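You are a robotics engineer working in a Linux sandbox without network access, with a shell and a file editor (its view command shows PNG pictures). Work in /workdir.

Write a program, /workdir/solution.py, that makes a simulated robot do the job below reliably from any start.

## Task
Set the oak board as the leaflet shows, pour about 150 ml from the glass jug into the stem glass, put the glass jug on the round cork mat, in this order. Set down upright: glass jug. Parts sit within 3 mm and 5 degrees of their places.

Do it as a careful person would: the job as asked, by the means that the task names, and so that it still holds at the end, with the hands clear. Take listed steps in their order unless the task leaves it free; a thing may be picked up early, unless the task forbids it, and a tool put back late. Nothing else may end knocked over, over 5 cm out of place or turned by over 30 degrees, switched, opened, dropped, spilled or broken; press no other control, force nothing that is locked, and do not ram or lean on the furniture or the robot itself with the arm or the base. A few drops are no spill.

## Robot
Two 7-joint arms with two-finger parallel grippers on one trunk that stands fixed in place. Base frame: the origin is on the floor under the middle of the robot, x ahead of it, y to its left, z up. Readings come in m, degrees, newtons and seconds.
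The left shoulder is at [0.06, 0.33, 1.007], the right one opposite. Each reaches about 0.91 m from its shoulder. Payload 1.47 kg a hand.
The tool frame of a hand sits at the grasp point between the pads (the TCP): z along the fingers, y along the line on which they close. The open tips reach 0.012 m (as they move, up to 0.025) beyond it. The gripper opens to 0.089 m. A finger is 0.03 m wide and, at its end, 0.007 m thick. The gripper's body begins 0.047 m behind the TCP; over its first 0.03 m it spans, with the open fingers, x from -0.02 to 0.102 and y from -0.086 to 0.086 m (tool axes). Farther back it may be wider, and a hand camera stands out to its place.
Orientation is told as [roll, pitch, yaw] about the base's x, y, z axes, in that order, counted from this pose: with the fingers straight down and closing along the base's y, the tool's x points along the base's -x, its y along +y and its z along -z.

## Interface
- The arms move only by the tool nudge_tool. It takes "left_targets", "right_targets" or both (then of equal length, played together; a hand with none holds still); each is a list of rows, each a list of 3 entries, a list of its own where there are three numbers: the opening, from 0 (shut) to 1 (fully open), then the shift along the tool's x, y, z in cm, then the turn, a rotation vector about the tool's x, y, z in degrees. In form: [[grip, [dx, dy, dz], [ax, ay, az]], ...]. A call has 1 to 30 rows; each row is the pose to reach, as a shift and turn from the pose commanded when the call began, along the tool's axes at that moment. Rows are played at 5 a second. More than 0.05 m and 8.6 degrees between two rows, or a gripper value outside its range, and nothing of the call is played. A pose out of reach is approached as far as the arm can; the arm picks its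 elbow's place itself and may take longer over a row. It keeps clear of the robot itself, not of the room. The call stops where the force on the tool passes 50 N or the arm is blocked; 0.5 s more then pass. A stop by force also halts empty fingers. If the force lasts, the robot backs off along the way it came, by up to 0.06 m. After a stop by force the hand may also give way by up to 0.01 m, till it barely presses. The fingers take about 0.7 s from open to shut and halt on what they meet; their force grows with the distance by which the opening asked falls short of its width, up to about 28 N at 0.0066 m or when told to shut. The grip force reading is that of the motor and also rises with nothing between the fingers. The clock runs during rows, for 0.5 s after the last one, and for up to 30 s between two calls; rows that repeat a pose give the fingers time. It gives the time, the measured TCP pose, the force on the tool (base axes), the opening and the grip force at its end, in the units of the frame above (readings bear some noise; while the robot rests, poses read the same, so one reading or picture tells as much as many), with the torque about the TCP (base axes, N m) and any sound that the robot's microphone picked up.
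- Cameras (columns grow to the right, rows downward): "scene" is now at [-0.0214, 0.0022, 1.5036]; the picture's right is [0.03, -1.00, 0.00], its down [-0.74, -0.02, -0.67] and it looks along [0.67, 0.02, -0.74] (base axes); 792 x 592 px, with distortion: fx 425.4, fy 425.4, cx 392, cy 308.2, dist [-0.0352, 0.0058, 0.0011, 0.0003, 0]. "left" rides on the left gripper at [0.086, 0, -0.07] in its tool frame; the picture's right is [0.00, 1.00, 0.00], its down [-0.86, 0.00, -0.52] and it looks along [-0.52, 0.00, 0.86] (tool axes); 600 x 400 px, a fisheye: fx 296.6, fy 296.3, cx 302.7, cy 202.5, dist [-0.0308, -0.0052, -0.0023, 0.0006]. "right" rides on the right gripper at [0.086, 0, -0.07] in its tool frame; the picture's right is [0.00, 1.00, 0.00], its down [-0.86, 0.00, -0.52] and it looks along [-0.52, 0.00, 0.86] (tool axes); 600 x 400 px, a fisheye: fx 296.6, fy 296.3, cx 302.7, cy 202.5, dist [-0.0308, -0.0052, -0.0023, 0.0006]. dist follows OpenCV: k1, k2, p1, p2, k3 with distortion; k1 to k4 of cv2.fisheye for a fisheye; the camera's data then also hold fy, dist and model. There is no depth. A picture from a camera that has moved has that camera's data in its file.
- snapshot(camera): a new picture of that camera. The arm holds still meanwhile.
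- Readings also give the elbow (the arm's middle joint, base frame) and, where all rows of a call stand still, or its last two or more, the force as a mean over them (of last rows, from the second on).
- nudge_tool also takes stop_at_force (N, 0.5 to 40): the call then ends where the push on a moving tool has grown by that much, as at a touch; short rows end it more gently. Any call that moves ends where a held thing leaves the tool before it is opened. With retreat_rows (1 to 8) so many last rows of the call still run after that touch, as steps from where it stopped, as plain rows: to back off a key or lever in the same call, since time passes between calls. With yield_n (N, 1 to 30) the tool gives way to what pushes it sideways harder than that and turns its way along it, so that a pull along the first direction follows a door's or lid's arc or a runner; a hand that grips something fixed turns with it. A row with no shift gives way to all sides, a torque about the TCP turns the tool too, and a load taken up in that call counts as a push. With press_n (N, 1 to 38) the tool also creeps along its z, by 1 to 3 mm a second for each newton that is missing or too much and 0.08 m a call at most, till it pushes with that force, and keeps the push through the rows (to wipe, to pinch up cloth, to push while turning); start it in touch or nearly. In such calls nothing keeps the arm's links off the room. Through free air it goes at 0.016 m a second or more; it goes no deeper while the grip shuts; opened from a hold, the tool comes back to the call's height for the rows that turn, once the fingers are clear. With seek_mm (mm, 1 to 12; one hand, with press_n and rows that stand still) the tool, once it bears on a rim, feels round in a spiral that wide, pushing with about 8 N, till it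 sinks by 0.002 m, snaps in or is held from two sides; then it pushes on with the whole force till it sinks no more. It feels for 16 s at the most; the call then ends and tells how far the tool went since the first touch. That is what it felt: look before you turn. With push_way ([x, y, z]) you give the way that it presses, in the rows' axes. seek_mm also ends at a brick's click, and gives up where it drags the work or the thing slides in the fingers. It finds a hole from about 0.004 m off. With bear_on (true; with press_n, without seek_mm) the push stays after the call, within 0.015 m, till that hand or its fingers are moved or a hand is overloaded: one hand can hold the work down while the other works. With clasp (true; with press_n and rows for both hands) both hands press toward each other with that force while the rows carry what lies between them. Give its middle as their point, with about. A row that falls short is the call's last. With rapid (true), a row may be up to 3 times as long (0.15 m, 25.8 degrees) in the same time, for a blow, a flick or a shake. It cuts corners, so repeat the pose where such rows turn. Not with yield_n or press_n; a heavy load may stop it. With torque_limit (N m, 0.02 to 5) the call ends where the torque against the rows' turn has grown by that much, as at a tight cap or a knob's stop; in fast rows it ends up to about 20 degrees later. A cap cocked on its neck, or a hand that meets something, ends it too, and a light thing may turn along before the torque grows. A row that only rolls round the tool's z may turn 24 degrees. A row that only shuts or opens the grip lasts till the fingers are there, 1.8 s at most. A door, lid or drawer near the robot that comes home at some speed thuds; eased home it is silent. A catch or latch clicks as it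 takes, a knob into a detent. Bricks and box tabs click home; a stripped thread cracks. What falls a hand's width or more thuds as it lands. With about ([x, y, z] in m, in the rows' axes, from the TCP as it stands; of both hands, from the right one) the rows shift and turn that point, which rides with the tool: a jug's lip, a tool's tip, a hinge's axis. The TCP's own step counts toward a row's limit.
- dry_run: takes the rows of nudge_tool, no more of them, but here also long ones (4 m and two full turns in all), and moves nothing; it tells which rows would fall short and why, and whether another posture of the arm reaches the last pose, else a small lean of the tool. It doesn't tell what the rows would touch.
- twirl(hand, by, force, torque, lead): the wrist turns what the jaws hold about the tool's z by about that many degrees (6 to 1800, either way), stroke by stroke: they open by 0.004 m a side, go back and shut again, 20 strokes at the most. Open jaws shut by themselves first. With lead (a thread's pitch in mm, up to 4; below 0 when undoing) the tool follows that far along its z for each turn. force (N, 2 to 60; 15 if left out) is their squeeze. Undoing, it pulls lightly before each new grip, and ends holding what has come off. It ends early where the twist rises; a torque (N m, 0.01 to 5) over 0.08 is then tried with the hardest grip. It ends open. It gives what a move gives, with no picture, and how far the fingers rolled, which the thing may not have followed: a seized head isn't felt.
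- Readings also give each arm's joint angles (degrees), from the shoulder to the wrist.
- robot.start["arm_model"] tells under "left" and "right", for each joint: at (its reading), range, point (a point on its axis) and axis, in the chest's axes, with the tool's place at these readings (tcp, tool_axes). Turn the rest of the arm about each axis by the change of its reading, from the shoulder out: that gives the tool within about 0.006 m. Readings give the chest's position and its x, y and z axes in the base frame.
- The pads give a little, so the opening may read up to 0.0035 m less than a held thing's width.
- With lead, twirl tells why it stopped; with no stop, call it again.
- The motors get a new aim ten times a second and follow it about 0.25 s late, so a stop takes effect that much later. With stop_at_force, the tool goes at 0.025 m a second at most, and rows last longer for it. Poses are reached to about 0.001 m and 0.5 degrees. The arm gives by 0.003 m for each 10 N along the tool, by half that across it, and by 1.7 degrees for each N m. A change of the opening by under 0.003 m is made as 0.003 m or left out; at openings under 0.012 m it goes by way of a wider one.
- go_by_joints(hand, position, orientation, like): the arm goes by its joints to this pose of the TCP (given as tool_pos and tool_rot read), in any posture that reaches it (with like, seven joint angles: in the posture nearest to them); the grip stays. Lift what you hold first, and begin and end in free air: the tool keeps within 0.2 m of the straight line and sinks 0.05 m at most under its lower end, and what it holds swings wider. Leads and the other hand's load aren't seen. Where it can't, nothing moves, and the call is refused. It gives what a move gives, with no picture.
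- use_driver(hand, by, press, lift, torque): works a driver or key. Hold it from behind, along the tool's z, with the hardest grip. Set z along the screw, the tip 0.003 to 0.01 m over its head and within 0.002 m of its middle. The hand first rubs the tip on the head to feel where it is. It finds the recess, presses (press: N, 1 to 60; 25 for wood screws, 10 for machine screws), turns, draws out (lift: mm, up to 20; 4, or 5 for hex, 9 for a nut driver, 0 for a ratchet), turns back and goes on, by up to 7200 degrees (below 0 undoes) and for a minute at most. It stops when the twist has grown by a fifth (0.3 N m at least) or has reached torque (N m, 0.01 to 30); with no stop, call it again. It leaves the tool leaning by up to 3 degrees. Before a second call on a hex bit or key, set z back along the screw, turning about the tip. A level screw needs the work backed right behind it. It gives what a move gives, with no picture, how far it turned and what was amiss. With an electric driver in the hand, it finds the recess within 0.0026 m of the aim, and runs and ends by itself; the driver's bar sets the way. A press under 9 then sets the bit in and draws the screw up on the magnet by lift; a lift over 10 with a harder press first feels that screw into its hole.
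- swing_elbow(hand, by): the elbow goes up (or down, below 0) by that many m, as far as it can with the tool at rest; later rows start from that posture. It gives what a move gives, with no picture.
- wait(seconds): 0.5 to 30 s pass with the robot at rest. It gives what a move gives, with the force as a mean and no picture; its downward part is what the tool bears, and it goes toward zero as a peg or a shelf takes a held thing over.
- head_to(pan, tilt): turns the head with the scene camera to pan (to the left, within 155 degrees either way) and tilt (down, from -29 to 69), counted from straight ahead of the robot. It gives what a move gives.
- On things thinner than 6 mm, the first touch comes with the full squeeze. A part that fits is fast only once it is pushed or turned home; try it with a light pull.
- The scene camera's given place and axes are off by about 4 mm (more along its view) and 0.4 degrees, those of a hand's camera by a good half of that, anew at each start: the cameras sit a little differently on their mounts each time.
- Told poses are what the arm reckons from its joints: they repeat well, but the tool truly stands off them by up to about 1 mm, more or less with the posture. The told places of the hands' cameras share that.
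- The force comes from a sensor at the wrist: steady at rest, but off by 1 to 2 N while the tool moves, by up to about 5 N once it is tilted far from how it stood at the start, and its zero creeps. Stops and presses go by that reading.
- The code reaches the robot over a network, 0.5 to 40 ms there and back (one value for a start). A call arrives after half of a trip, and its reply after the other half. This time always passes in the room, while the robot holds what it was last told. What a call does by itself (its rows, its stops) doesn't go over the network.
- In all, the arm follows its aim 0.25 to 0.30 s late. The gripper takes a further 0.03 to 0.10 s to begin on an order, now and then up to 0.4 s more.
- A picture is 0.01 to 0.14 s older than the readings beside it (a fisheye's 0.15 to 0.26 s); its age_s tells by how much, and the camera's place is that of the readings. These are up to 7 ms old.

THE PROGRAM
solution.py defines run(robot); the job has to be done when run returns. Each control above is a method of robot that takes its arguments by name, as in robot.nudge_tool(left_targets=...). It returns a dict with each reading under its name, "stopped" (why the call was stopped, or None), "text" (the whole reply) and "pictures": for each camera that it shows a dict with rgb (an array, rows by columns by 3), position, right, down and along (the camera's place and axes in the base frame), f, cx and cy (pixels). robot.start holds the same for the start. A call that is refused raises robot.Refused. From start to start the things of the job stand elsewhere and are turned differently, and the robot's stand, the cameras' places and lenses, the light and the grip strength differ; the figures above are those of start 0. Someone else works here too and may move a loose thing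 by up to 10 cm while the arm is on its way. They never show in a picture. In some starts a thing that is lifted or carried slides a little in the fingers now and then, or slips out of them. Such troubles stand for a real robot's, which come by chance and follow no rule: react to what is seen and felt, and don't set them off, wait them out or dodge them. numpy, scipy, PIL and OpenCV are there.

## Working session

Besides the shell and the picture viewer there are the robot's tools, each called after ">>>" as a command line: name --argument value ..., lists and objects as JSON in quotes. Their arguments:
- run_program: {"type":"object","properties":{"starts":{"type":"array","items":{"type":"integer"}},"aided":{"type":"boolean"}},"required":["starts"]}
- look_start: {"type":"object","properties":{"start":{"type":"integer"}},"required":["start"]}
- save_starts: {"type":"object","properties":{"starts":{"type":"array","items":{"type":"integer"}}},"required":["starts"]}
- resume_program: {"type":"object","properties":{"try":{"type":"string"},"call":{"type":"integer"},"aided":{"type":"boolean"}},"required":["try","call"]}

Start 0 reads:
time: 0.0
left_tool_pos: [0.3621, 0.15, 1.2574]
left_tool_rot: [0.0, 0.0, 0.1]
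left_force: [0.0, 0.0, 0.0]
left_ft_torque: [0.0, 0.0, 0.0]
left_width: 0.0887
left_finger_force: 0.0
left_joint angles: [53.7, -13.4, -17.4, 80.6, -4.3, 112.2, -144.8]
left_elbow: [0.0609, 0.355, 1.3041]
right_tool_pos: [0.2969, -0.1204, 1.2965]
right_tool_rot: [0.0, 0.0, 0.0]
right_force: [0.0, 0.0, 0.0]
right_ft_torque: [0.0, 0.0, 0.0]
right_width: 0.0887
right_finger_force: 0.1
right_joint angles: [41.6, -13.4, 0.0, 73.3, 0.0, 120.1, -138.5]
right_elbow: [0.0471, -0.3409, 1.304]
chest position: [0.0001, 0.0001, 1.0071]
chest axes: [[1.0, 0.0, 0.0], [0.0, 1.0, 0.0], [0.0, 0.0, 1.0]]
head pan, tilt: [1.6, 47.7]
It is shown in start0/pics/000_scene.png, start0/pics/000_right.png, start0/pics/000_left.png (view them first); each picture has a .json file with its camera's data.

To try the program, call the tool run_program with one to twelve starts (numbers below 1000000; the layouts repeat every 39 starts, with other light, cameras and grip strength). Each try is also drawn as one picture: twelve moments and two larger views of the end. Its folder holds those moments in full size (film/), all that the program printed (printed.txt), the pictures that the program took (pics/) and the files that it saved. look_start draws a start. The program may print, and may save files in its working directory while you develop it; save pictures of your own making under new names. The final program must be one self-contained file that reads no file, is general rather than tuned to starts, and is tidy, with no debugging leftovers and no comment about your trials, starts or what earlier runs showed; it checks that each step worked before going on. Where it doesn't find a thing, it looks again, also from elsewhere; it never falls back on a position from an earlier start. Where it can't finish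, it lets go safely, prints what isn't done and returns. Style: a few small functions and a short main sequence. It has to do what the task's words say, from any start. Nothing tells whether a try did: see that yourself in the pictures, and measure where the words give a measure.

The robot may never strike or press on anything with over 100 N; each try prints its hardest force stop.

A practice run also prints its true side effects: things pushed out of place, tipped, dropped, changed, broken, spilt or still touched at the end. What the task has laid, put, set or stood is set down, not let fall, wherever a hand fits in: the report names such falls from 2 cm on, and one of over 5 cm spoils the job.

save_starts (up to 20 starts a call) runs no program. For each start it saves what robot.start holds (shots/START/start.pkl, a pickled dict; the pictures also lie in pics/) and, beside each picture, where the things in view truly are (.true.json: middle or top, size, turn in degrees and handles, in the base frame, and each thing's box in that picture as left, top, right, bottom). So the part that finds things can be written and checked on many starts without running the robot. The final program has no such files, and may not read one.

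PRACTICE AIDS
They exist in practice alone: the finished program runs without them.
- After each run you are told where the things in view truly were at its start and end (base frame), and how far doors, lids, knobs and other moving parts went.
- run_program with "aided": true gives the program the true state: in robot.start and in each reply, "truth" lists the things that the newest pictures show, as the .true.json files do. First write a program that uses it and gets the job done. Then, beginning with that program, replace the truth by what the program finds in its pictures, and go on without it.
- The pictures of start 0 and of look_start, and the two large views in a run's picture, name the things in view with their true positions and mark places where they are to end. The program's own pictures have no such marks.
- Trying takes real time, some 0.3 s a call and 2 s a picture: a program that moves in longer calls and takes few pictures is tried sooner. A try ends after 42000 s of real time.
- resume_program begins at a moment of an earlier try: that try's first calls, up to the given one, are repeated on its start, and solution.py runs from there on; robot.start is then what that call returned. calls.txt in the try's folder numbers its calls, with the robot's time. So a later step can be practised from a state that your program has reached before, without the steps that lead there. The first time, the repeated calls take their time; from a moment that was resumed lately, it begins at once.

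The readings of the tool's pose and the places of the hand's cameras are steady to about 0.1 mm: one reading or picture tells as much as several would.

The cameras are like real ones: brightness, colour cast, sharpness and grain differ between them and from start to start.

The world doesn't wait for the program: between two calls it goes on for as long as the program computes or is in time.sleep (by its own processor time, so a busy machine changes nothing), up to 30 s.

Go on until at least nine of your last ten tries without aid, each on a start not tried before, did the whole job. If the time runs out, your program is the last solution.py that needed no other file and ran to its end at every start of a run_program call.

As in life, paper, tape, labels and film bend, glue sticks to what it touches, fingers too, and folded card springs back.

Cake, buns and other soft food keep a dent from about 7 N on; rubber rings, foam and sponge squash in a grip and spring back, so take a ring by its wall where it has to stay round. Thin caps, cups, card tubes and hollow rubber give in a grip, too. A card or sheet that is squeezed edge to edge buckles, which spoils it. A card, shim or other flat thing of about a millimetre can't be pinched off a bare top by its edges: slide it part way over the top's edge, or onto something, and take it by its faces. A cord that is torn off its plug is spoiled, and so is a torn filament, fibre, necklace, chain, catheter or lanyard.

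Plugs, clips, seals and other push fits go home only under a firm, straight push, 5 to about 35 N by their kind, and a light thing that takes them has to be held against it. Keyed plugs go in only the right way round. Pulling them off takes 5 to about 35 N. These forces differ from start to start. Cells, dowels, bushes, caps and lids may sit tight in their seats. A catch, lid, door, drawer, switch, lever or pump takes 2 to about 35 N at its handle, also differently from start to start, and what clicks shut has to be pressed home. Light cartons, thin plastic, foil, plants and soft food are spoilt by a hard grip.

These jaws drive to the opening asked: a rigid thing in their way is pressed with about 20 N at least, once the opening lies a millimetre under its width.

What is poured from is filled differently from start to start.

```bash
cd /workdir; ls -laR . | head -50; cat start0/pics/*.json; nproc; python3 -c "import cv2, scipy, numpy; print(cv2.__version__, scipy.__version__, numpy.__version__)"
```

```text
.:
total 16
drwxr-xr-x  4 agent agent 4096 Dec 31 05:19 .
drwxr-xr-x 22 root  root  4096 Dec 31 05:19 ..
drwxr-xr-x  2 agent agent 4096 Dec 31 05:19 pics
drwxr-xr-x  3 agent agent 4096 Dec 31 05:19 start0

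./pics:
total 8
drwxr-xr-x 2 agent agent 4096 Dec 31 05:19 .
drwxr-xr-x 4 agent agent 4096 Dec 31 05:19 ..

./start0:
total 12
drwxr-xr-x 3 agent agent 4096 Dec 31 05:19 .
drwxr-xr-x 4 agent agent 4096 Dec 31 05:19 ..
drwxr-xr-x 2 agent agent 4096 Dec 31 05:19 pics

./start0/pics:
total 1192
drwxr-xr-x 2 agent agent   4096 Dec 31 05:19 .
drwxr-xr-x 3 agent agent   4096 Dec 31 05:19 ..
-rw-r--r-- 1 agent agent    273 Jan  1  1970 000_left.json
-rw-r--r-- 1 agent agent 311530 Jan  1  1970 000_left.png
-rw-r--r-- 1 agent agent    276 Jan  1  1970 000_right.json
-rw-r--r-- 1 agent agent 311670 Jan  1  1970 000_right.png
-rw-r--r-- 1 agent agent    277 Jan  1  1970 000_scene.json
-rw-r--r-- 1 agent agent 566635 Jan  1  1970 000_scene.png
{"position": [0.2749, 0.1511, 1.3279], "right": [-0.0024, 1.0, 0.0002], "down": [0.8561, 0.0019, 0.5167], "along": [0.5167, 0.0013, -0.8561], "f": 296.6, "cx": 302.7, "cy": 202.5, "fy": 296.3, "dist": [-0.0308, -0.0052, -0.0023, 0.0006], "model": "fisheye", "age_s": 0.176}{"position": [0.2113, -0.1203, 1.3664], "right": [-0.0004, 1.0, -0.0005], "down": [0.8557, 0.0007, 0.5174], "along": [0.5174, -0.0002, -0.8557], "f": 296.6, "cx": 302.7, "cy": 202.5, "fy": 296.3, "dist": [-0.0308, -0.0052, -0.0023, 0.0006], "model": "fisheye", "age_s": 0.221}{"position": [-0.0214, 0.0022, 1.5036], "right": [0.0277, -0.9996, 0.0], "down": [-0.7395, -0.0205, -0.6728], "along": [0.6725, 0.0187, -0.7398], "f": 425.4, "cx": 392.0, "cy": 308.2, "fy": 425.4, "dist": [-0.0352, 0.0058, 0.0011, 0.0003, 0], "model": "radial", "age_s": 0.033}2
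4.12.0 1.16.1 2.3.5
```

View /workdir/start0/pics/000_scene.png

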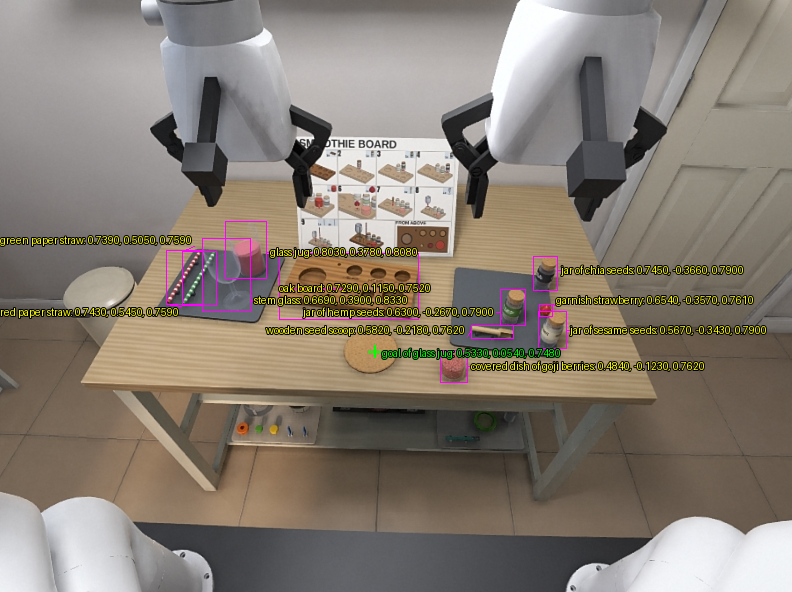

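View /workdir/start0/pics/000_right.png

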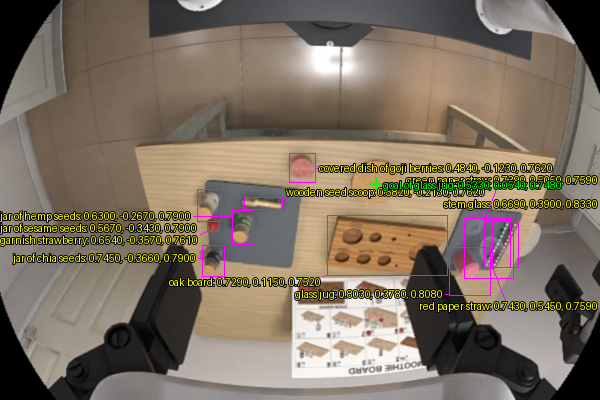

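View /workdir/start0/pics/000_left.png

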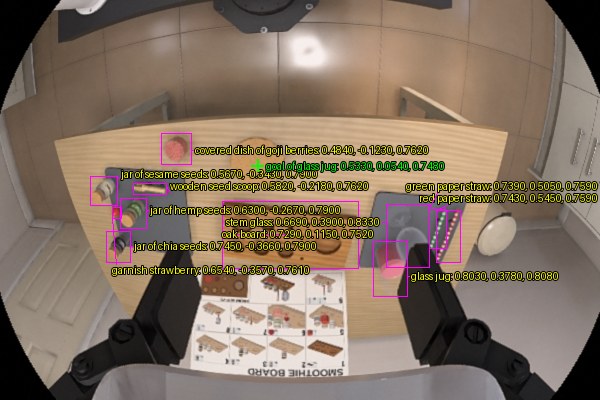

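>>> save_starts --starts '[0,1,2,3,4,5,6,7,8,9,10,11,12,13,14,15,16,17,18,19]'

```text
shots/0: start.pkl, pics/000_scene.true.json, pics/000_right.true.json, pics/000_left.true.json
shots/1: start.pkl, pics/000_scene.true.json, pics/000_right.true.json, pics/000_left.true.json
shots/2: start.pkl, pics/000_scene.true.json, pics/000_right.true.json, pics/000_left.true.json
shots/3: start.pkl, pics/000_scene.true.json, pics/000_right.true.json, pics/000_left.true.json
shots/4: start.pkl, pics/000_scene.true.json, pics/000_right.true.json, pics/000_left.true.json
shots/5: start.pkl, pics/000_scene.true.json, pics/000_right.true.json, pics/000_left.true.json
shots/6: start.pkl, pics/000_scene.true.json, pics/000_right.true.json, pics/000_left.true.json
shots/7: start.pkl, pics/000_scene.true.json, pics/000_right.true.json, pics/000_left.true.json
shots/8: start.pkl, pics/000_scene.true.json, pics/000_right.true.json, pics/000_left.true.json
shots/9: start.pkl, pics/000_scene.true.json, pics/000_right.true.json, pics/000_left.true.json
shots/10: start.pkl, pics/000_scene.true.json, pics/000_right.true.json, pics/000_left.true.json
shots/11: start.pkl, pics/000_scene.true.json, pics/000_right.true.json, pics/000_left.true.json
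shots/12: start.pkl, pics/000_scene.true.json, pics/000_right.true.json, pics/000_left.true.json
shots/13: start.pkl, pics/000_scene.true.json, pics/000_right.true.json, pics/000_left.true.json
shots/14: start.pkl, pics/000_scene.true.json, pics/000_right.true.json, pics/000_left.true.json
shots/15: start.pkl, pics/000_scene.true.json, pics/000_right.true.json, pics/000_left.true.json
shots/16: start.pkl, pics/000_scene.true.json, pics/000_right.true.json, pics/000_left.true.json
shots/17: start.pkl, pics/000_scene.true.json, pics/000_right.true.json, pics/000_left.true.json
shots/18: start.pkl, pics/000_scene.true.json, pics/000_right.true.json, pics/000_left.true.json
shots/19: start.pkl, pics/000_scene.true.json, pics/000_right.true.json, pics/000_left.true.json
```

>>> save_starts --starts '[20,21,22,23,24,25,26,27,28,29,30,31,32,33,34,35,36,37,38,39]'

```text
shots/20: start.pkl, pics/000_scene.true.json, pics/000_right.true.json, pics/000_left.true.json
shots/21: start.pkl, pics/000_scene.true.json, pics/000_right.true.json, pics/000_left.true.json
shots/22: start.pkl, pics/000_scene.true.json, pics/000_right.true.json, pics/000_left.true.json
shots/23: start.pkl, pics/000_scene.true.json, pics/000_right.true.json, pics/000_left.true.json
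shots/24: start.pkl, pics/000_scene.true.json, pics/000_right.true.json, pics/000_left.true.json
shots/25: start.pkl, pics/000_scene.true.json, pics/000_right.true.json, pics/000_left.true.json
shots/26: start.pkl, pics/000_scene.true.json, pics/000_right.true.json, pics/000_left.true.json
shots/27: start.pkl, pics/000_scene.true.json, pics/000_right.true.json, pics/000_left.true.json
shots/28: start.pkl, pics/000_scene.true.json, pics/000_right.true.json, pics/000_left.true.json
shots/29: start.pkl, pics/000_scene.true.json, pics/000_right.true.json, pics/000_left.true.json
shots/30: start.pkl, pics/000_scene.true.json, pics/000_right.true.json, pics/000_left.true.json
shots/31: start.pkl, pics/000_scene.true.json, pics/000_right.true.json, pics/000_left.true.json
shots/32: start.pkl, pics/000_scene.true.json, pics/000_right.true.json, pics/000_left.true.json
shots/33: start.pkl, pics/000_scene.true.json, pics/000_right.true.json, pics/000_left.true.json
shots/34: start.pkl, pics/000_scene.true.json, pics/000_right.true.json, pics/000_left.true.json
shots/35: start.pkl, pics/000_scene.true.json, pics/000_right.true.json, pics/000_left.true.json
shots/36: start.pkl, pics/000_scene.true.json, pics/000_right.true.json, pics/000_left.true.json
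shots/37: start.pkl, pics/000_scene.true.json, pics/000_right.true.json, pics/000_left.true.json
shots/38: start.pkl, pics/000_scene.true.json, pics/000_right.true.json, pics/000_left.true.json
shots/39: start.pkl, pics/000_scene.true.json, pics/000_right.true.json, pics/000_left.true.json
```

```bash
cd /workdir; ls -R shots/0; cat shots/0/pics/000_scene.true.json; python3 -c "
import pickle
s=pickle.load(open('shots/0/start.pkl','rb'))
for k,v in s.items():
    if k=='pictures':
        for c,p in v.items(): print(c,{a:(b if a!='rgb' else b.shape) for a,b in p.items()})
    else: print(k,':',v)
"
```

```text
shots/0:
pics
start.pkl

shots/0/pics:
000_left.json
000_left.png
000_left.true.json
000_right.json
000_right.png
000_right.true.json
000_scene.json
000_scene.png
000_scene.true.json
{"time_s": 0.0, "things": [{"name": "oak board", "centre": [0.729, 0.115, 0.752], "size": [0.32, 0.16, 0.024], "yaw": -98.0, "tilt": 0, "foot_top_z": [0.74, 0.764], "box": [279, 253, 418, 319]}, {"name": "stem glass", "centre": [0.669, 0.39, 0.833], "size": [0.069, 0.069, 0.17], "yaw": 175.0, "tilt": 0, "foot_top_z": [0.748, 0.918], "box": [202, 238, 250, 311]}, {"name": "jar of sesame seeds", "centre": [0.567, -0.343, 0.79], "size": [0.04, 0.04, 0.085], "yaw": -106.0, "tilt": 0, "foot_top_z": [0.748, 0.833], "box": [538, 311, 566, 348]}, {"name": "jar of hemp seeds", "centre": [0.63, -0.267, 0.79], "size": [0.04, 0.04, 0.085], "yaw": -75.0, "tilt": 0, "foot_top_z": [0.748, 0.833], "box": [500, 289, 525, 325]}, {"name": "jar of chia seeds", "centre": [0.745, -0.366, 0.79], "size": [0.04, 0.04, 0.085], "yaw": 89.0, "tilt": 0, "foot_top_z": [0.748, 0.833], "box": [533, 256, 557, 290]}, {"name": "covered dish of goji berries", "centre": [0.484, -0.123, 0.762], "size": [0.054, 0.054, 0.044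], "yaw": 6.0, "tilt": 0, "foot_top_z": [0.74, 0.784], "box": [440, 350, 467, 382]}, {"name": "garnish strawberry", "centre": [0.654, -0.357, 0.761], "size": [0.029, 0.028, 0.027], "yaw": 39.0, "tilt": 0, "foot_top_z": [0.748, 0.775], "box": [539, 304, 552, 316]}, {"name": "wooden seed scoop", "centre": [0.582, -0.218, 0.762], "size": [0.02, 0.02, 0.092], "yaw": 82.0, "tilt": 95, "foot_top_z": [0.748, 0.775], "box": [471, 325, 513, 338]}, {"name": "red paper straw", "centre": [0.743, 0.545, 0.759], "size": [0.008, 0.008, 0.19], "yaw": -95.0, "tilt": 90, "foot_top_z": [0.754, 0.764], "box": [166, 250, 202, 304]}, {"name": "green paper straw", "centre": [0.739, 0.505, 0.759], "size": [0.008, 0.008, 0.19], "yaw": -95.0, "tilt": 90, "foot_top_z": [0.754, 0.764], "box": [182, 251, 216, 305]}, {"name": "glass jug", "centre": [0.803, 0.378, 0.808], "size": [0.076, 0.113, 0.12], "yaw": -95.0, "tilt": 0, "foot_top_z": [0.748, 0.868], "box": [225, 221, 266, 278]}, {"name": "round cork mat", "top": [0.533, 0.054, 0.748], "size": [0.11, 0.11], "yaw": -101.0}]}stopped : None
text : time: 0.0
left_tool_pos: [0.3621, 0.15, 1.2574]
left_tool_rot: [0.0, 0.0, 0.1]
left_force: [0.0, 0.0, 0.0]
left_ft_torque: [0.0, 0.0, 0.0]
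left_width: 0.0887
left_finger_force: 0.0
left_joint angles: [53.7, -13.4, -17.4, 80.6, -4.3, 112.2, -144.8]
left_elbow: [0.0609, 0.355, 1.3041]
right_tool_pos: [0.2969, -0.1204, 1.2965]
right_tool_rot: [0.0, 0.0, 0.0]
right_force: [0.0, 0.0, 0.0]
right_ft_torque: [0.0, 0.0, 0.0]
right_width: 0.0887
right_finger_force: 0.1
right_joint angles: [41.6, -13.4, 0.0, 73.3, 0.0, 120.1, -138.5]
right_elbow: [0.0471, -0.3409, 1.304]
chest position: [0.0001, 0.0001, 1.0071]
chest axes: [[1.0, 0.0, 0.0], [0.0, 1.0, 0.0], [0.0, 0.0, 1.0]]
head pan, tilt: [1.6, 47.7]
time : 0.0
left_tool_pos : [0.3621, 0.15, 1.2574]
left_tool_rot : [0.0, 0.0, 0.1]
left_force : [0.0, 0.0, 0.0]
left_ft_torque : [0.0, 0.0, 0.0]
left_width : 0.0887
left_finger_force : 0.0
left_joint angles : [53.7, -13.4, -17.4, 80.6, -4.3, 112.2, -144.8]
left_elbow : [0.0609, 0.355, 1.3041]
right_tool_pos : [0.2969, -0.1204, 1.2965]
right_tool_rot : [0.0, 0.0, 0.0]
right_force : [0.0, 0.0, 0.0]
right_ft_torque : [0.0, 0.0, 0.0]
right_width : 0.0887
right_finger_force : 0.1
right_joint angles : [41.6, -13.4, 0.0, 73.3, 0.0, 120.1, -138.5]
right_elbow : [0.0471, -0.3409, 1.304]
chest position : [0.0001, 0.0001, 1.0071]
chest axes : [[1.0, 0.0, 0.0], [0.0, 1.0, 0.0], [0.0, 0.0, 1.0]]
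head pan, tilt : [1.6, 47.7]
scene {'position': array([-0.0214,  0.0022,  1.5036]), 'right': array([ 0.0277, -0.9996,  0.    ]), 'down': array([-0.7395, -0.0205, -0.6728]), 'along': array([ 0.6725,  0.0187, -0.7398]), 'f': 425.4, 'cx': 392.0, 'cy': 308.2, 'fy': 425.4, 'dist': array([-0.0352,  0.0058,  0.0011,  0.0003,  0.    ]), 'model': 'radial', 'age_s': 0.033, 'rgb': (592, 792, 3)}
right {'position': array([ 0.2113, -0.1203,  1.3664]), 'right': array([-4.e-04,  1.e+00, -5.e-04]), 'down': array([8.557e-01, 7.000e-04, 5.174e-01]), 'along': array([ 5.174e-01, -2.000e-04, -8.557e-01]), 'f': 296.6, 'cx': 302.7, 'cy': 202.5, 'fy': 296.3, 'dist': array([-0.0308, -0.0052, -0.0023,  0.0006]), 'model': 'fisheye', 'age_s': 0.221, 'rgb': (400, 600, 3)}
left {'position': array([0.2749, 0.1511, 1.3279]), 'right': array([-2.4e-03,  1.0e+00,  2.0e-04]), 'down': array([0.8561, 0.0019, 0.5167]), 'along': array([ 0.5167,  0.0013, -0.8561]), 'f': 296.6, 'cx': 302.7, 'cy': 202.5, 'fy': 296.3, 'dist': array([-0.0308, -0.0052, -0.0023,  0.0006]), 'model': 'fisheye', 'age_s': 0.176, 'rgb': (400, 600, 3)}
arm_model : {'left': {'at': [53.7, -13.37, -17.37, 80.56, -4.29, 112.24, -144.76], 'range': [[-175.0, 175.0], [-116.0, 118.0], [-175.0, 175.0], [-3.0, 181.0], [-175.0, 175.0], [-95.0, 178.0], [-175.0, 175.0]], 'point': [[0.06, 0.33, 0.0], [0.06, 0.33, 0.0], [0.0199, 0.3846, 0.2851], [0.0614, 0.3546, 0.2966], [0.3002, 0.1935, 0.4975], [0.3002, 0.1935, 0.4975], [0.3622, 0.1498, 0.4004]], 'axis': [[0.0, 0.0, -1.0], [0.8059, 0.592, 0.0], [0.1369, -0.1864, -0.9729], [0.5972, 0.7991, -0.069], [-0.7571, 0.5333, -0.3774], [0.5758, 0.8176, 0.0002], [0.0008, -0.0009, 1.0]], 'slides': [False, False, False, False, False, False, False], 'tcp': [0.3621, 0.1499, 0.2506], 'tool_axes': [[-1.0, -0.0016, 0.0008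], [-0.0016, 1.0, 0.0009], [-0.0008, 0.0009, -1.0]]}, 'right': {'at': [41.58, -13.43, -0.05, 73.28, -0.01, 120.14, -138.46], 'range': [[-175.0, 175.0], [-116.0, 118.0], [-175.0, 175.0], [-3.0, 181.0], [-175.0, 175.0], [-95.0, 178.0], [-175.0, 175.0]], 'point': [[0.06, -0.33, 0.0], [0.06, -0.33, 0.0], [0.0091, -0.3752, 0.285], [0.0473, -0.3413, 0.2972], [0.2399, -0.1708, 0.5362], [0.2399, -0.1708, 0.5362], [0.2968, -0.1204, 0.4393]], 'axis': [[0.0, 0.0, 1.0], [-0.6637, 0.748, 0.0], [-0.1738, -0.1542, 0.9726], [-0.6631, 0.7485, 0.0002], [0.6473, 0.5733, 0.5024], [-0.663, 0.7486, 0.0], [0.0002, 0.0002, -1.0]], 'slides': [False, False, False, False, False, False, False], 'tcp': [0.2968, -0.1204, 0.2895], 'tool_axes': [[-1.0, 0.0002, -0.0002], [0.0002, 1.0, 0.0002], [0.0002, 0.0002, -1.0]]}}
```

```bash
cd /workdir; mkdir -p v; cat > mont.py <<'E'
import sys
from PIL import Image, ImageDraw
def mont(files, out, cols=2, crop=None, scale=1, labels=None):
    ims=[Image.open(f).convert('RGB') if isinstance(f,str) else Image.fromarray(f) for f in files]
    if crop: ims=[i.crop(crop) for i in ims]
    if scale!=1: ims=[i.resize((int(i.width*scale),int(i.height*scale)),Image.LANCZOS) for i in ims]
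    w=max(i.width for i in ims);h=max(i.height for i in ims)
    rows=(len(ims)+cols-1)//cols
    M=Image.new('RGB',(w*cols,h*rows))
    for k,i in enumerate(ims):
        M.paste(i,((k%cols)*w,(k//cols)*h))
        t=labels[k] if labels else (files[k] if isinstance(files[k],str) else str(k))
        ImageDraw.Draw(M).text(((k%cols)*w+3,(k//cols)*h+3),str(t),fill=(255,255,0))
    M.save(out)
E
python3 -c "
from mont import mont
for j in range(5):
    mont([f'shots/{i}/pics/000_scene.png' for i in range(j*8,j*8+8)],f'v/s{j}.png',2,(0,80,792,460),1)
"
python3 - <<'E'
import json
for i in range(40):
    t=json.load(open(f'/workdir/shots/{i}/pics/000_scene.true.json'))['things']
    print(i,[ (x['name'],x['size']) for x in t if i<4] , len(t))
E
```

```text
0 [('oak board', [0.32, 0.16, 0.024]), ('stem glass', [0.069, 0.069, 0.17]), ('jar of sesame seeds', [0.04, 0.04, 0.085]), ('jar of hemp seeds', [0.04, 0.04, 0.085]), ('jar of chia seeds', [0.04, 0.04, 0.085]), ('covered dish of goji berries', [0.054, 0.054, 0.044]), ('garnish strawberry', [0.029, 0.028, 0.027]), ('wooden seed scoop', [0.02, 0.02, 0.092]), ('red paper straw', [0.008, 0.008, 0.19]), ('green paper straw', [0.008, 0.008, 0.19]), ('glass jug', [0.076, 0.113, 0.12]), ('round cork mat', [0.11, 0.11])] 12
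1 [('oak board', [0.32, 0.16, 0.024]), ('stem glass', [0.069, 0.069, 0.17]), ('jar of sesame seeds', [0.04, 0.04, 0.085]), ('jar of hemp seeds', [0.04, 0.04, 0.085]), ('jar of chia seeds', [0.04, 0.04, 0.085]), ('covered dish of goji berries', [0.054, 0.054, 0.044]), ('garnish strawberry', [0.029, 0.028, 0.027]), ('wooden seed scoop', [0.02, 0.02, 0.092]), ('red paper straw', [0.008, 0.008, 0.19]), ('green paper straw', [0.008, 0.008, 0.19]), ('glass jug', [0.076, 0.113, 0.12]), ('round cork mat', [0.11, 0.11])] 12
2 [('oak board', [0.32, 0.16, 0.024]), ('stem glass', [0.069, 0.069, 0.17]), ('jar of sesame seeds', [0.04, 0.04, 0.085]), ('jar of hemp seeds', [0.04, 0.04, 0.085]), ('jar of chia seeds', [0.04, 0.04, 0.085]), ('covered dish of goji berries', [0.054, 0.054, 0.044]), ('garnish strawberry', [0.029, 0.028, 0.027]), ('wooden seed scoop', [0.02, 0.02, 0.092]), ('red paper straw', [0.008, 0.008, 0.19]), ('green paper straw', [0.008, 0.008, 0.19]), ('glass jug', [0.076, 0.113, 0.12]), ('round cork mat', [0.11, 0.11])] 12
3 [('oak board', [0.32, 0.16, 0.024]), ('stem glass', [0.069, 0.069, 0.17]), ('jar of sesame seeds', [0.04, 0.04, 0.085]), ('jar of hemp seeds', [0.04, 0.04, 0.085]), ('jar of chia seeds', [0.04, 0.04, 0.085]), ('covered dish of goji berries', [0.054, 0.054, 0.044]), ('garnish strawberry', [0.029, 0.028, 0.027]), ('wooden seed scoop', [0.02, 0.02, 0.092]), ('red paper straw', [0.008, 0.008, 0.19]), ('green paper straw', [0.008, 0.008, 0.19]), ('glass jug', [0.076, 0.113, 0.12]), ('round cork mat', [0.11, 0.11])] 12
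4 [] 12
5 [] 12
6 [] 12
7 [] 12
8 [] 12
9 [] 12
10 [] 12
11 [] 12
12 [] 12
13 [] 12
14 [] 12
15 [] 12
16 [] 12
17 [] 12
18 [] 12
19 [] 12
20 [] 12
21 [] 12
22 [] 12
23 [] 12
24 [] 12
25 [] 12
26 [] 12
27 [] 12
28 [] 12
29 [] 12
30 [] 12
31 [] 12
32 [] 12
33 [] 12
34 [] 12
35 [] 12
36 [] 12
37 [] 12
38 [] 12
39 [] 12
```

View /workdir/v/s0.png

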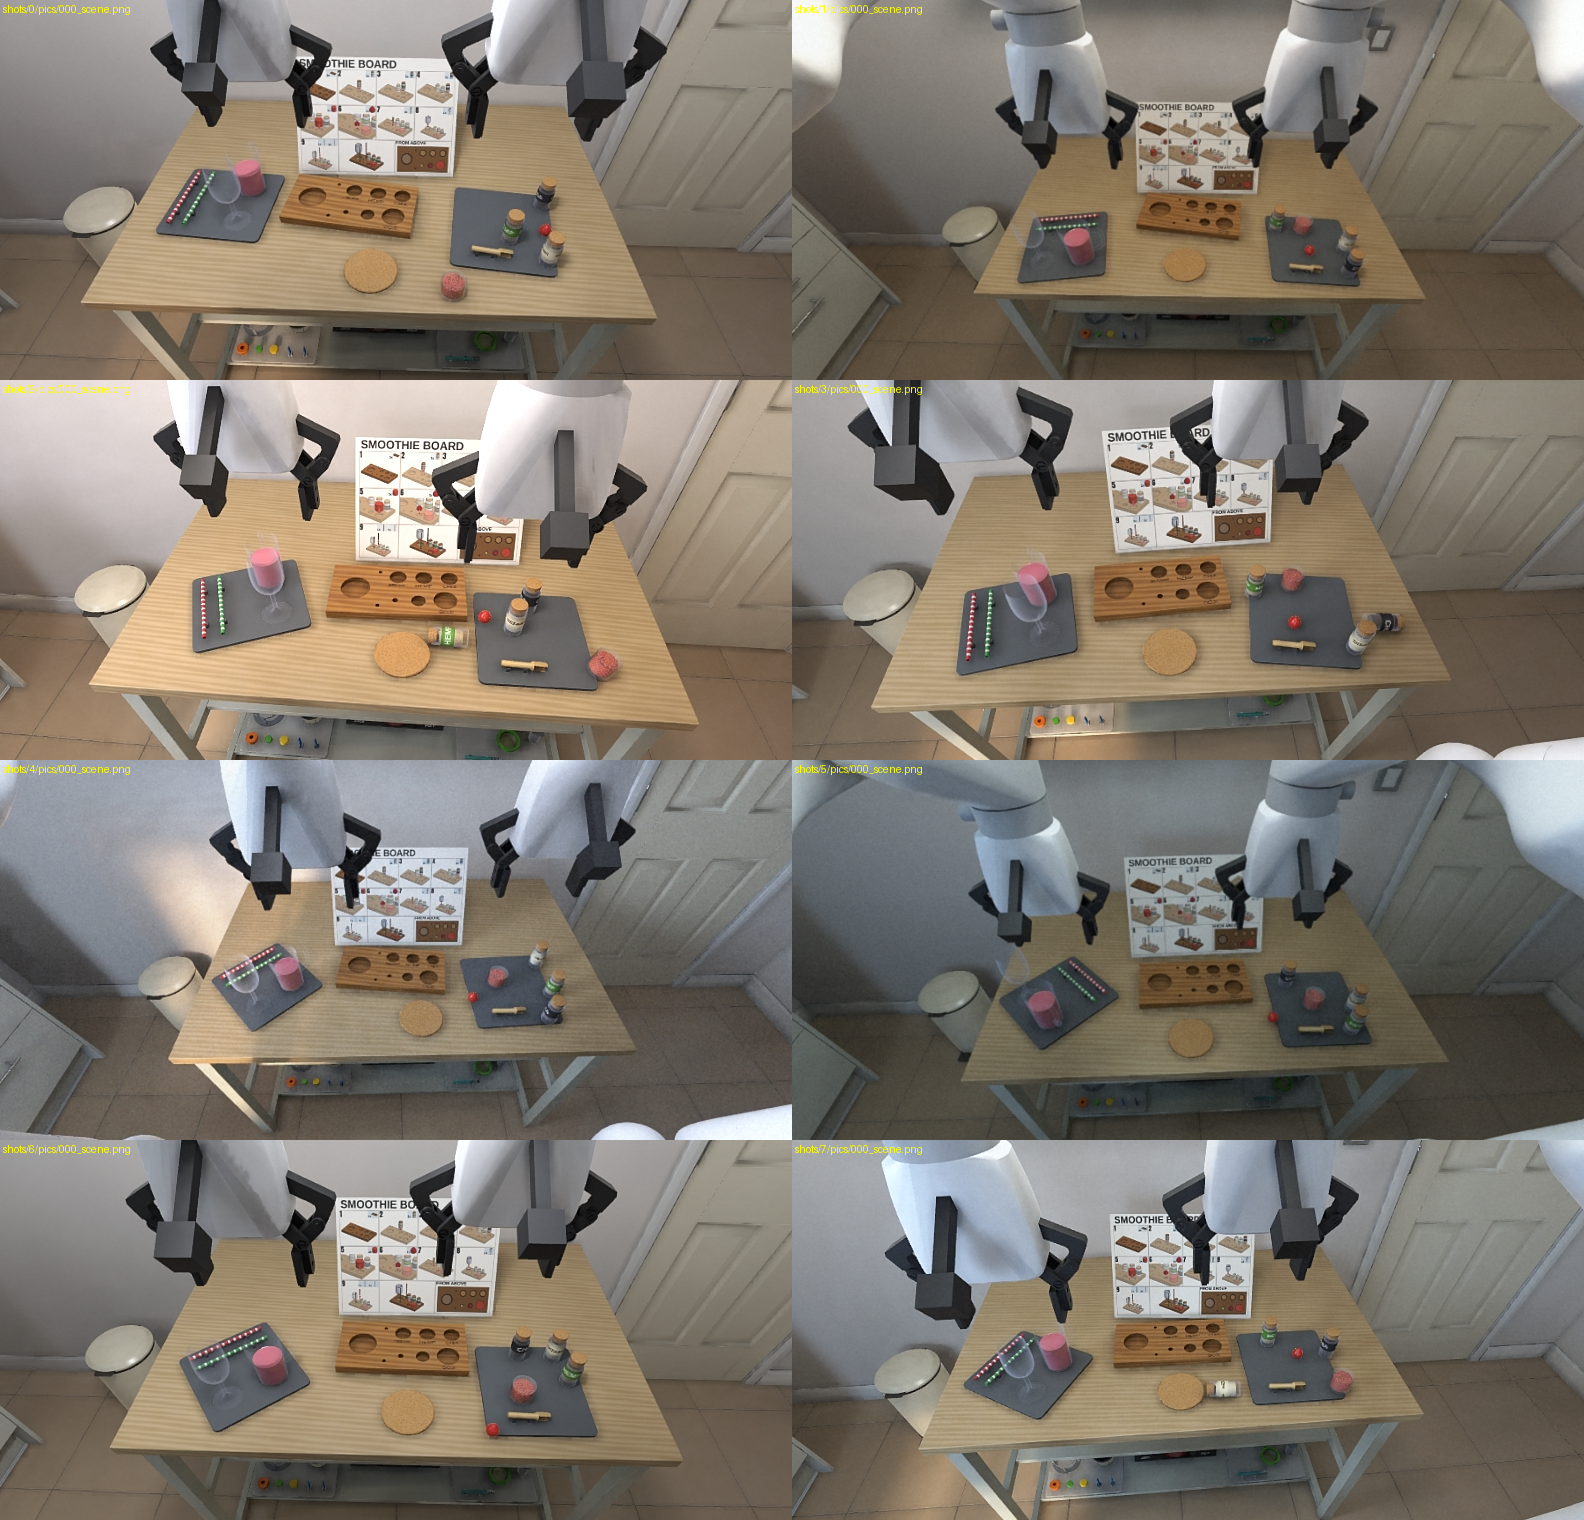

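```bash
cd /workdir; python3 - <<'E'
import json,pickle
import numpy as np
T={}
for i in range(40):
    t=json.load(open(f'/workdir/shots/{i}/pics/000_scene.true.json'))['things']
    for x in t: T.setdefault(x['name'],[]).append((i,x))
for n,l in T.items():
    c=np.array([x.get('centre',x.get('top')) for i,x in l])
    print(n,len(l),'min',c.min(0),'max',c.max(0),set(tuple(x['size']) for i,x in l))
    print('  yaw',[int(x['yaw']) for i,x in l])
    print('  tilt',[(i,x.get('tilt')) for i,x in l if x.get('tilt') and 'straw' not in n and 'scoop' not in n], set(x.get('tilt') for i,x in l))
for i in range(0,40,3):
    s=pickle.load(open(f'shots/{i}/start.pkl','rb'))
    p=s['pictures']
    print(i,s['left_tool_pos'],s['right_tool_pos'],s['head pan, tilt'],s['chest position'],p['scene']['rgb'].shape,p['scene']['f'],p['left']['rgb'].shape,p['left']['f'],p['right']['f'],p['scene']['position'])
E
```

```text
oak board 40 min [ 0.498 -0.096  0.752] max [0.782 0.122 0.752] {(0.32, 0.16, 0.024)}
  yaw [-98, -98, -88, -86, -96, -88, -91, -90, -92, -93, -89, -89, -95, -91, -80, -87, -94, -86, -100, -87, -94, -91, -89, -88, -85, -90, -88, -86, -90, -92, -84, -85, 91, -88, -86, -89, -90, -89, -93, -98]
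  tilt [] {0}
stem glass 40 min [0.416 0.253 0.833] max [0.754 0.542 0.833] {(0.069, 0.069, 0.17)}
  yaw [175, 98, -158, -169, 133, 43, 127, 150, -128, -107, 3, 154, 172, -64, 89, 53, -19, -118, -84, 178, -69, 112, -79, 144, -77, -58, 5, -89, -87, 66, -69, 82, -4, 83, 81, -113, 128, -17, -23, 175]
  tilt [] {0}
jar of sesame seeds 40 min [ 0.398 -0.531  0.76 ] max [ 0.819 -0.066  0.79 ] {(0.04, 0.04, 0.085)}
  yaw [-106, -151, -2, 178, -167, 127, 158, -3, -87, 80, 103, -87, -179, -63, 86, 147, 33, 10, 153, 17, -153, -129, 177, 86, 161, 5, -106, -168, 127, -154, -129, -1, 19, -24, -42, 63, -161, 130, -73, -106]
  tilt [(7, 90), (8, 90), (11, 90), (17, 90), (19, 90), (22, 90), (31, 90)] {0, 90}
jar of hemp seeds 40 min [ 0.339 -0.507  0.76 ] max [ 0.755 -0.068  0.79 ] {(0.04, 0.04, 0.085)}
  yaw [-75, 57, 178, 61, -96, 0, 148, -141, -166, -124, 98, -174, 30, -136, -85, -73, -7, 4, -88, 77, 91, 55, -155, 150, -54, -15, -87, -67, -116, 174, 173, 31, -105, -14, 115, -34, -177, 72, 178, -75]
  tilt [(2, 90), (10, 90), (11, 90), (16, 90), (38, 90)] {0, 90}
jar of chia seeds 40 min [ 0.392 -0.534  0.76 ] max [ 0.754 -0.122  0.79 ] {(0.04, 0.04, 0.085)}
  yaw [89, -143, -90, -4, -114, 26, 26, -88, -151, 88, 116, -86, -145, 75, -65, 32, -38, 113, -179, -90, 62, -20, -13, -177, 50, 148, 143, 44, -128, -88, 90, -29, 102, -168, -100, -167, -130, 88, 89, 89]
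  tilt [(3, 90), (18, 90), (23, 90)] {0, 90}
covered dish of goji berries 40 min [ 0.347 -0.52   0.762] max [ 0.724 -0.119  0.77 ] {(0.054, 0.054, 0.044)}
  yaw [6, -54, -72, 23, -42, -123, -160, 170, 10, -143, -69, 89, -99, -127, 115, -115, 123, -120, -6, 159, 60, 134, -9, 91, -90, 87, 166, -137, -98, -88, 63, -155, -151, -79, -101, -104, 17, 133, 1, 6]
  tilt [(2, 14), (9, 14), (21, 13), (22, 13), (31, 15), (35, 15), (36, 16)] {0, 13, 14, 15, 16}
garnish strawberry 40 min [ 0.386 -0.544  0.751] max [ 0.704 -0.087  0.761] {(0.029, 0.028, 0.027)}
  yaw [39, 155, -148, -129, -120, -75, -112, -52, -5, 119, -89, -142, 140, 37, 60, 92, -7, -50, -88, 157, -14, -67, -94, -85, -143, 81, 104, -35, -72, -8, -42, -180, 14, 144, 142, 13, -124, 95, 160, 39]
  tilt [] {0, 46, 27, 28, 126}
wooden seed scoop 40 min [ 0.337 -0.377  0.762] max [ 0.598 -0.161  0.762] {(0.02, 0.02, 0.092)}
  yaw [82, 85, 89, 81, 92, 89, 89, 89, 89, 89, 94, 92, 79, 98, 87, 90, 85, 95, 91, 89, 85, 95, 89, 89, 89, 91, 92, 89, 84, 90, 87, 89, 81, 92, 82, 92, 92, 95, 87, 82]
  tilt [] {95}
red paper straw 40 min [0.408 0.158 0.759] max [0.796 0.598 0.759] {(0.008, 0.008, 0.19)}
  yaw [-95, -172, -68, -79, -137, 133, -143, -120, -38, -17, 93, -116, -98, 26, 179, 143, 71, -28, 6, -92, 21, -158, 11, -126, 13, 32, 95, 1, 3, 156, 21, 172, 86, 173, 171, -23, -142, 73, 67, -95]
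  tilt [] {90}
green paper straw 40 min [0.447 0.198 0.759] max [0.76  0.562 0.759] {(0.008, 0.008, 0.19)}
  yaw [-95, -172, -68, -79, -137, 133, -143, -120, -38, -17, 93, -116, -98, 26, 179, 143, 71, -28, 6, -92, 21, -158, 11, -126, 13, 32, 95, 1, 3, 156, 21, 172, 86, 173, 171, -23, -142, 73, 67, -95]
  tilt [] {90}
glass jug 40 min [0.388 0.261 0.808] max [0.803 0.575 0.808] {(0.076, 0.113, 0.12)}
  yaw [-95, -172, -68, -79, -137, 133, -143, -120, -38, -17, 93, -116, -98, 26, 179, 143, 71, -28, 6, -92, 21, -158, 11, -126, 13, 32, 95, 1, 3, 156, 21, 172, 86, 173, 171, -23, -142, 73, 67, -95]
  tilt [] {0}
round cork mat 40 min [ 0.308 -0.127  0.748] max [0.6   0.133 0.748] {(0.11, 0.11)}
  yaw [-101, -98, -110, -97, -87, -88, -60, -87, -82, -98, -99, -68, -86, -83, -91, -75, -86, -102, -87, -77, -92, -96, -111, -115, -95, -85, -102, -94, -88, -90, -102, -86, -102, -87, -88, -98, -90, -91, -90, -101]
  tilt [] {None}
0 [0.3621, 0.15, 1.2574] [0.2969, -0.1204, 1.2965] [1.6, 47.7] [0.0001, 0.0001, 1.0071] (592, 792, 3) 425.4 (400, 600, 3) 296.6 296.6 [-0.0214  0.0022  1.5036]
3 [0.2831, 0.1496, 1.2783] [0.3044, -0.0999, 1.2573] [-3.2, 52.3] [-0.0, -0.0, 1.007] (592, 792, 3) 399.2 (400, 600, 3) 296.6 296.6 [-0.0266 -0.0042  1.498 ]
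6 [0.2872, 0.1417, 1.2744] [0.3072, -0.0915, 1.2742] [1.6, 49.8] [-0.0001, -0.0001, 1.0069] (592, 792, 3) 407.4 (400, 600, 3) 296.6 296.6 [-0.024   0.0022  1.5015]
9 [0.3577, 0.1589, 1.219] [0.3716, -0.1214, 1.2237] [0.4, 48.1] [-0.0, 0.0, 1.0068] (592, 792, 3) 336.5 (400, 600, 3) 296.6 296.6 [-2.2400e-02  6.0000e-04  1.5038e+00]
12 [0.3301, 0.2113, 1.284] [0.3846, -0.0754, 1.1912] [8.2, 50.0] [-0.0, -0.0, 1.007] (592, 792, 3) 331.5 (400, 600, 3) 296.6 296.6 [-0.0249  0.0111  1.5012]
15 [0.3655, 0.1424, 1.2358] [0.3632, -0.1457, 1.2267] [5.0, 52.9] [0.0, -0.0002, 1.007] (592, 792, 3) 435.6 (400, 600, 3) 296.6 296.6 [-0.0273  0.0065  1.4973]
18 [0.2417, 0.2098, 1.2548] [0.3856, -0.0687, 1.2013] [6.4, 48.3] [0.0001, -0.0001, 1.007] (592, 792, 3) 420.3 (400, 600, 3) 296.6 296.6 [-0.0231  0.0089  1.5035]
21 [0.3607, 0.1535, 1.2614] [0.3063, -0.0943, 1.2717] [4.5, 46.1] [-0.0001, -0.0, 1.007] (592, 792, 3) 408.2 (400, 600, 3) 296.6 296.6 [-0.021   0.0064  1.5066]
24 [0.3557, 0.1641, 1.2072] [0.3055, -0.0967, 1.2778] [4.4, 49.1] [-0.0001, 0.0, 1.0071] (592, 792, 3) 404.6 (400, 600, 3) 296.6 296.6 [-0.0237  0.0061  1.5024]
27 [0.3204, 0.2264, 1.2458] [0.3151, -0.0582, 1.2254] [5.8, 44.3] [0.0, -0.0001, 1.0069] (592, 792, 3) 335.3 (400, 600, 3) 296.6 296.6 [-0.0197  0.0084  1.5092]
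30 [0.3819, 0.0878, 1.1989] [0.3636, -0.1453, 1.2088] [-5.8, 49.6] [-0.0001, -0.0002, 1.0069] (592, 792, 3) 330.7 (400, 600, 3) 296.6 296.6 [-0.0242 -0.0079  1.5017]
33 [0.3015, 0.1093, 1.2741] [0.2858, -0.1452, 1.2824] [7.8, 48.6] [-0.0001, -0.0001, 1.0068] (592, 792, 3) 342.7 (400, 600, 3) 296.6 296.6 [-0.0236  0.0107  1.5031]
36 [0.3523, 0.1721, 1.2498] [0.3541, -0.167, 1.2026] [-1.1, 56.9] [0.0001, -0.0001, 1.0072] (592, 792, 3) 338.9 (400, 600, 3) 296.6 296.6 [-3.1300e-02 -1.4000e-03  1.4923e+00]
39 [0.3577, 0.1589, 1.1961] [0.3666, -0.1378, 1.2547] [3.8, 45.6] [-0.0001, -0.0002, 1.007] (592, 792, 3) 343.2 (400, 600, 3) 296.6 296.6 [-0.0205  0.0054  1.5073]
```

View /workdir/v/s1.png

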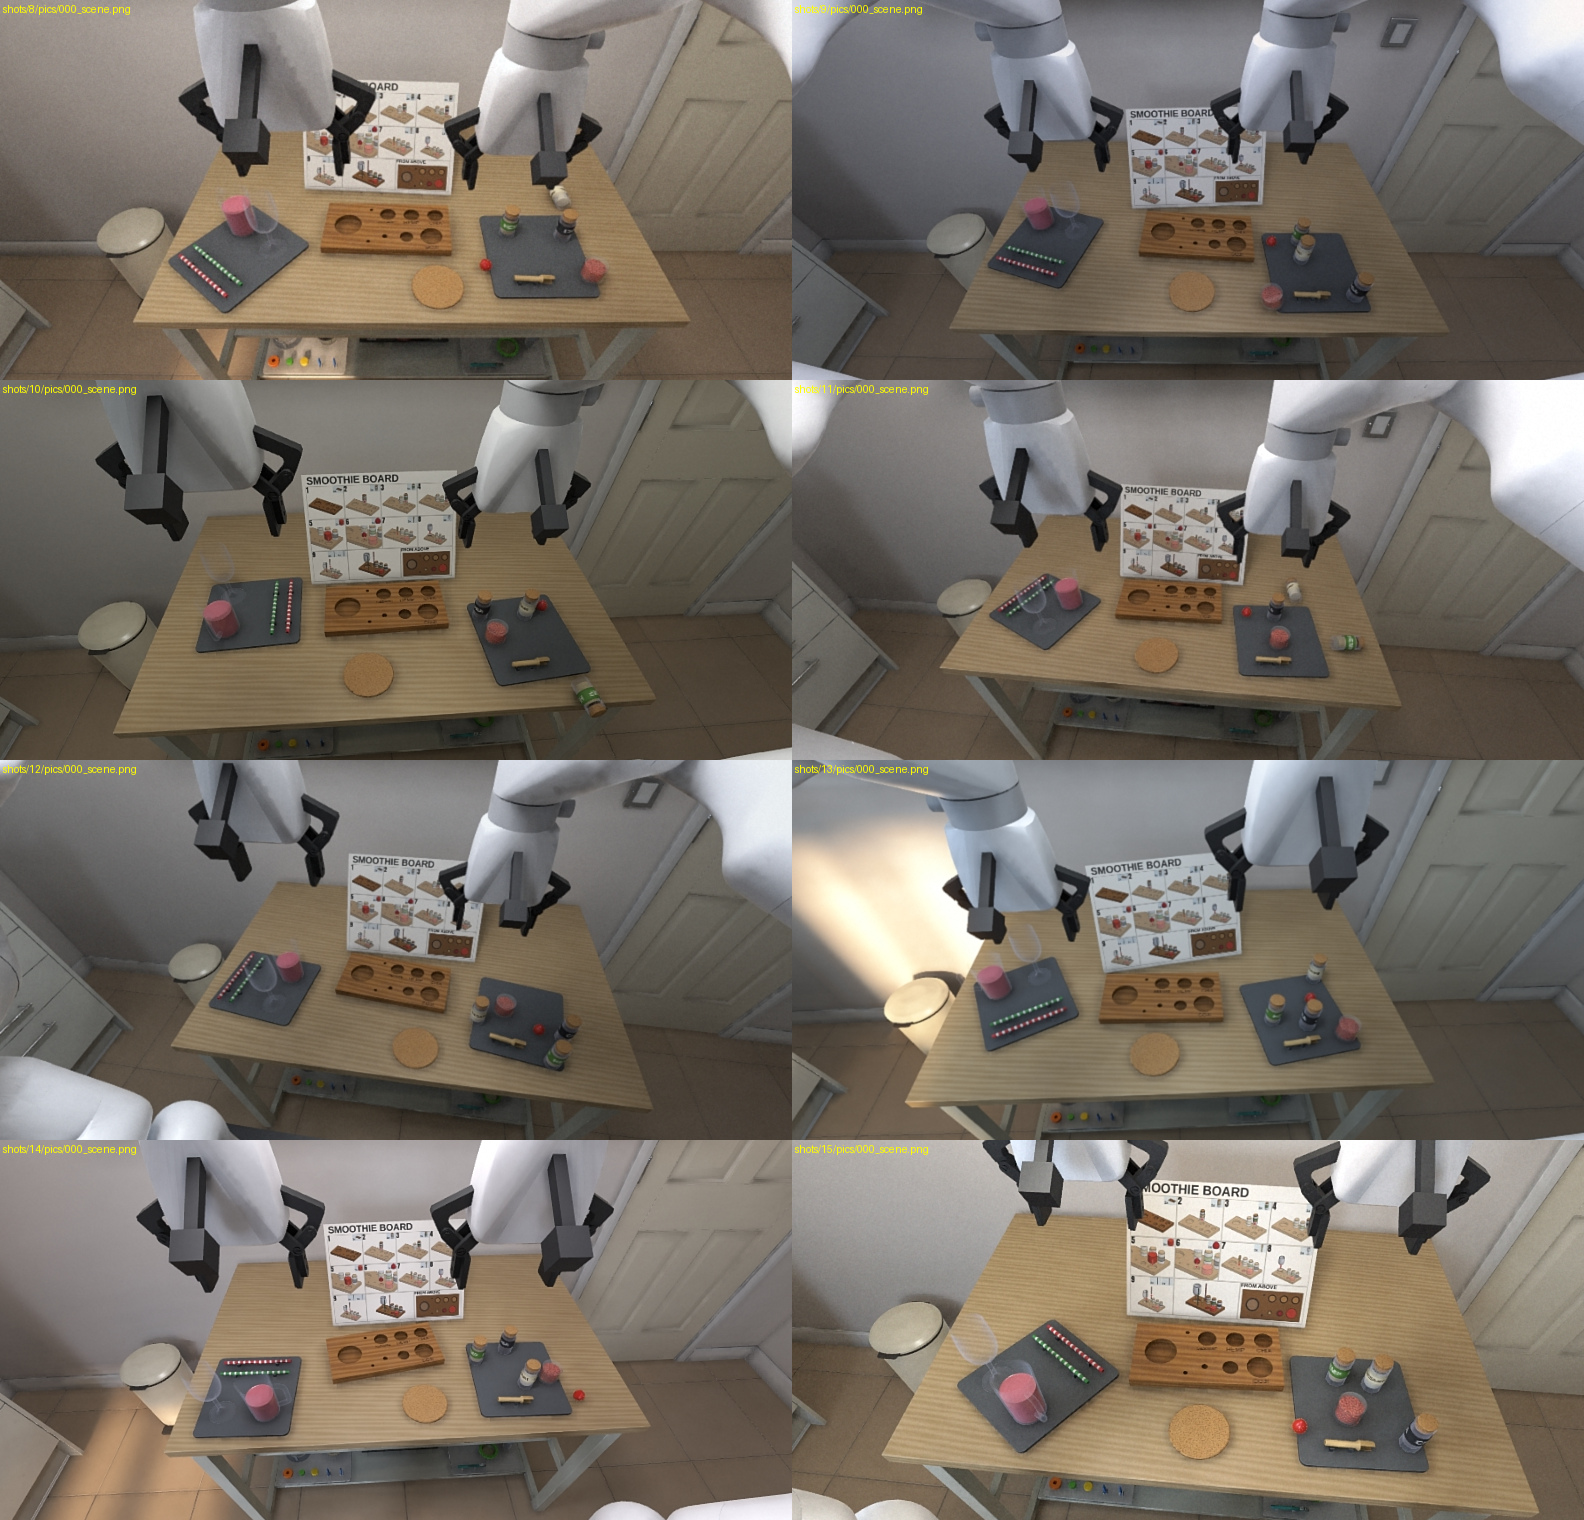

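```bash
cd /workdir; python3 -c "
from mont import mont
mont([f'shots/{i}/pics/000_scene.png' for i in range(16,28)],f'v/s2.png',3,(100,130,740,440),0.9)
mont([f'shots/{i}/pics/000_scene.png' for i in range(28,40)],f'v/s3.png',3,(100,130,740,440),0.9)
"
```

```text
(no output)
```

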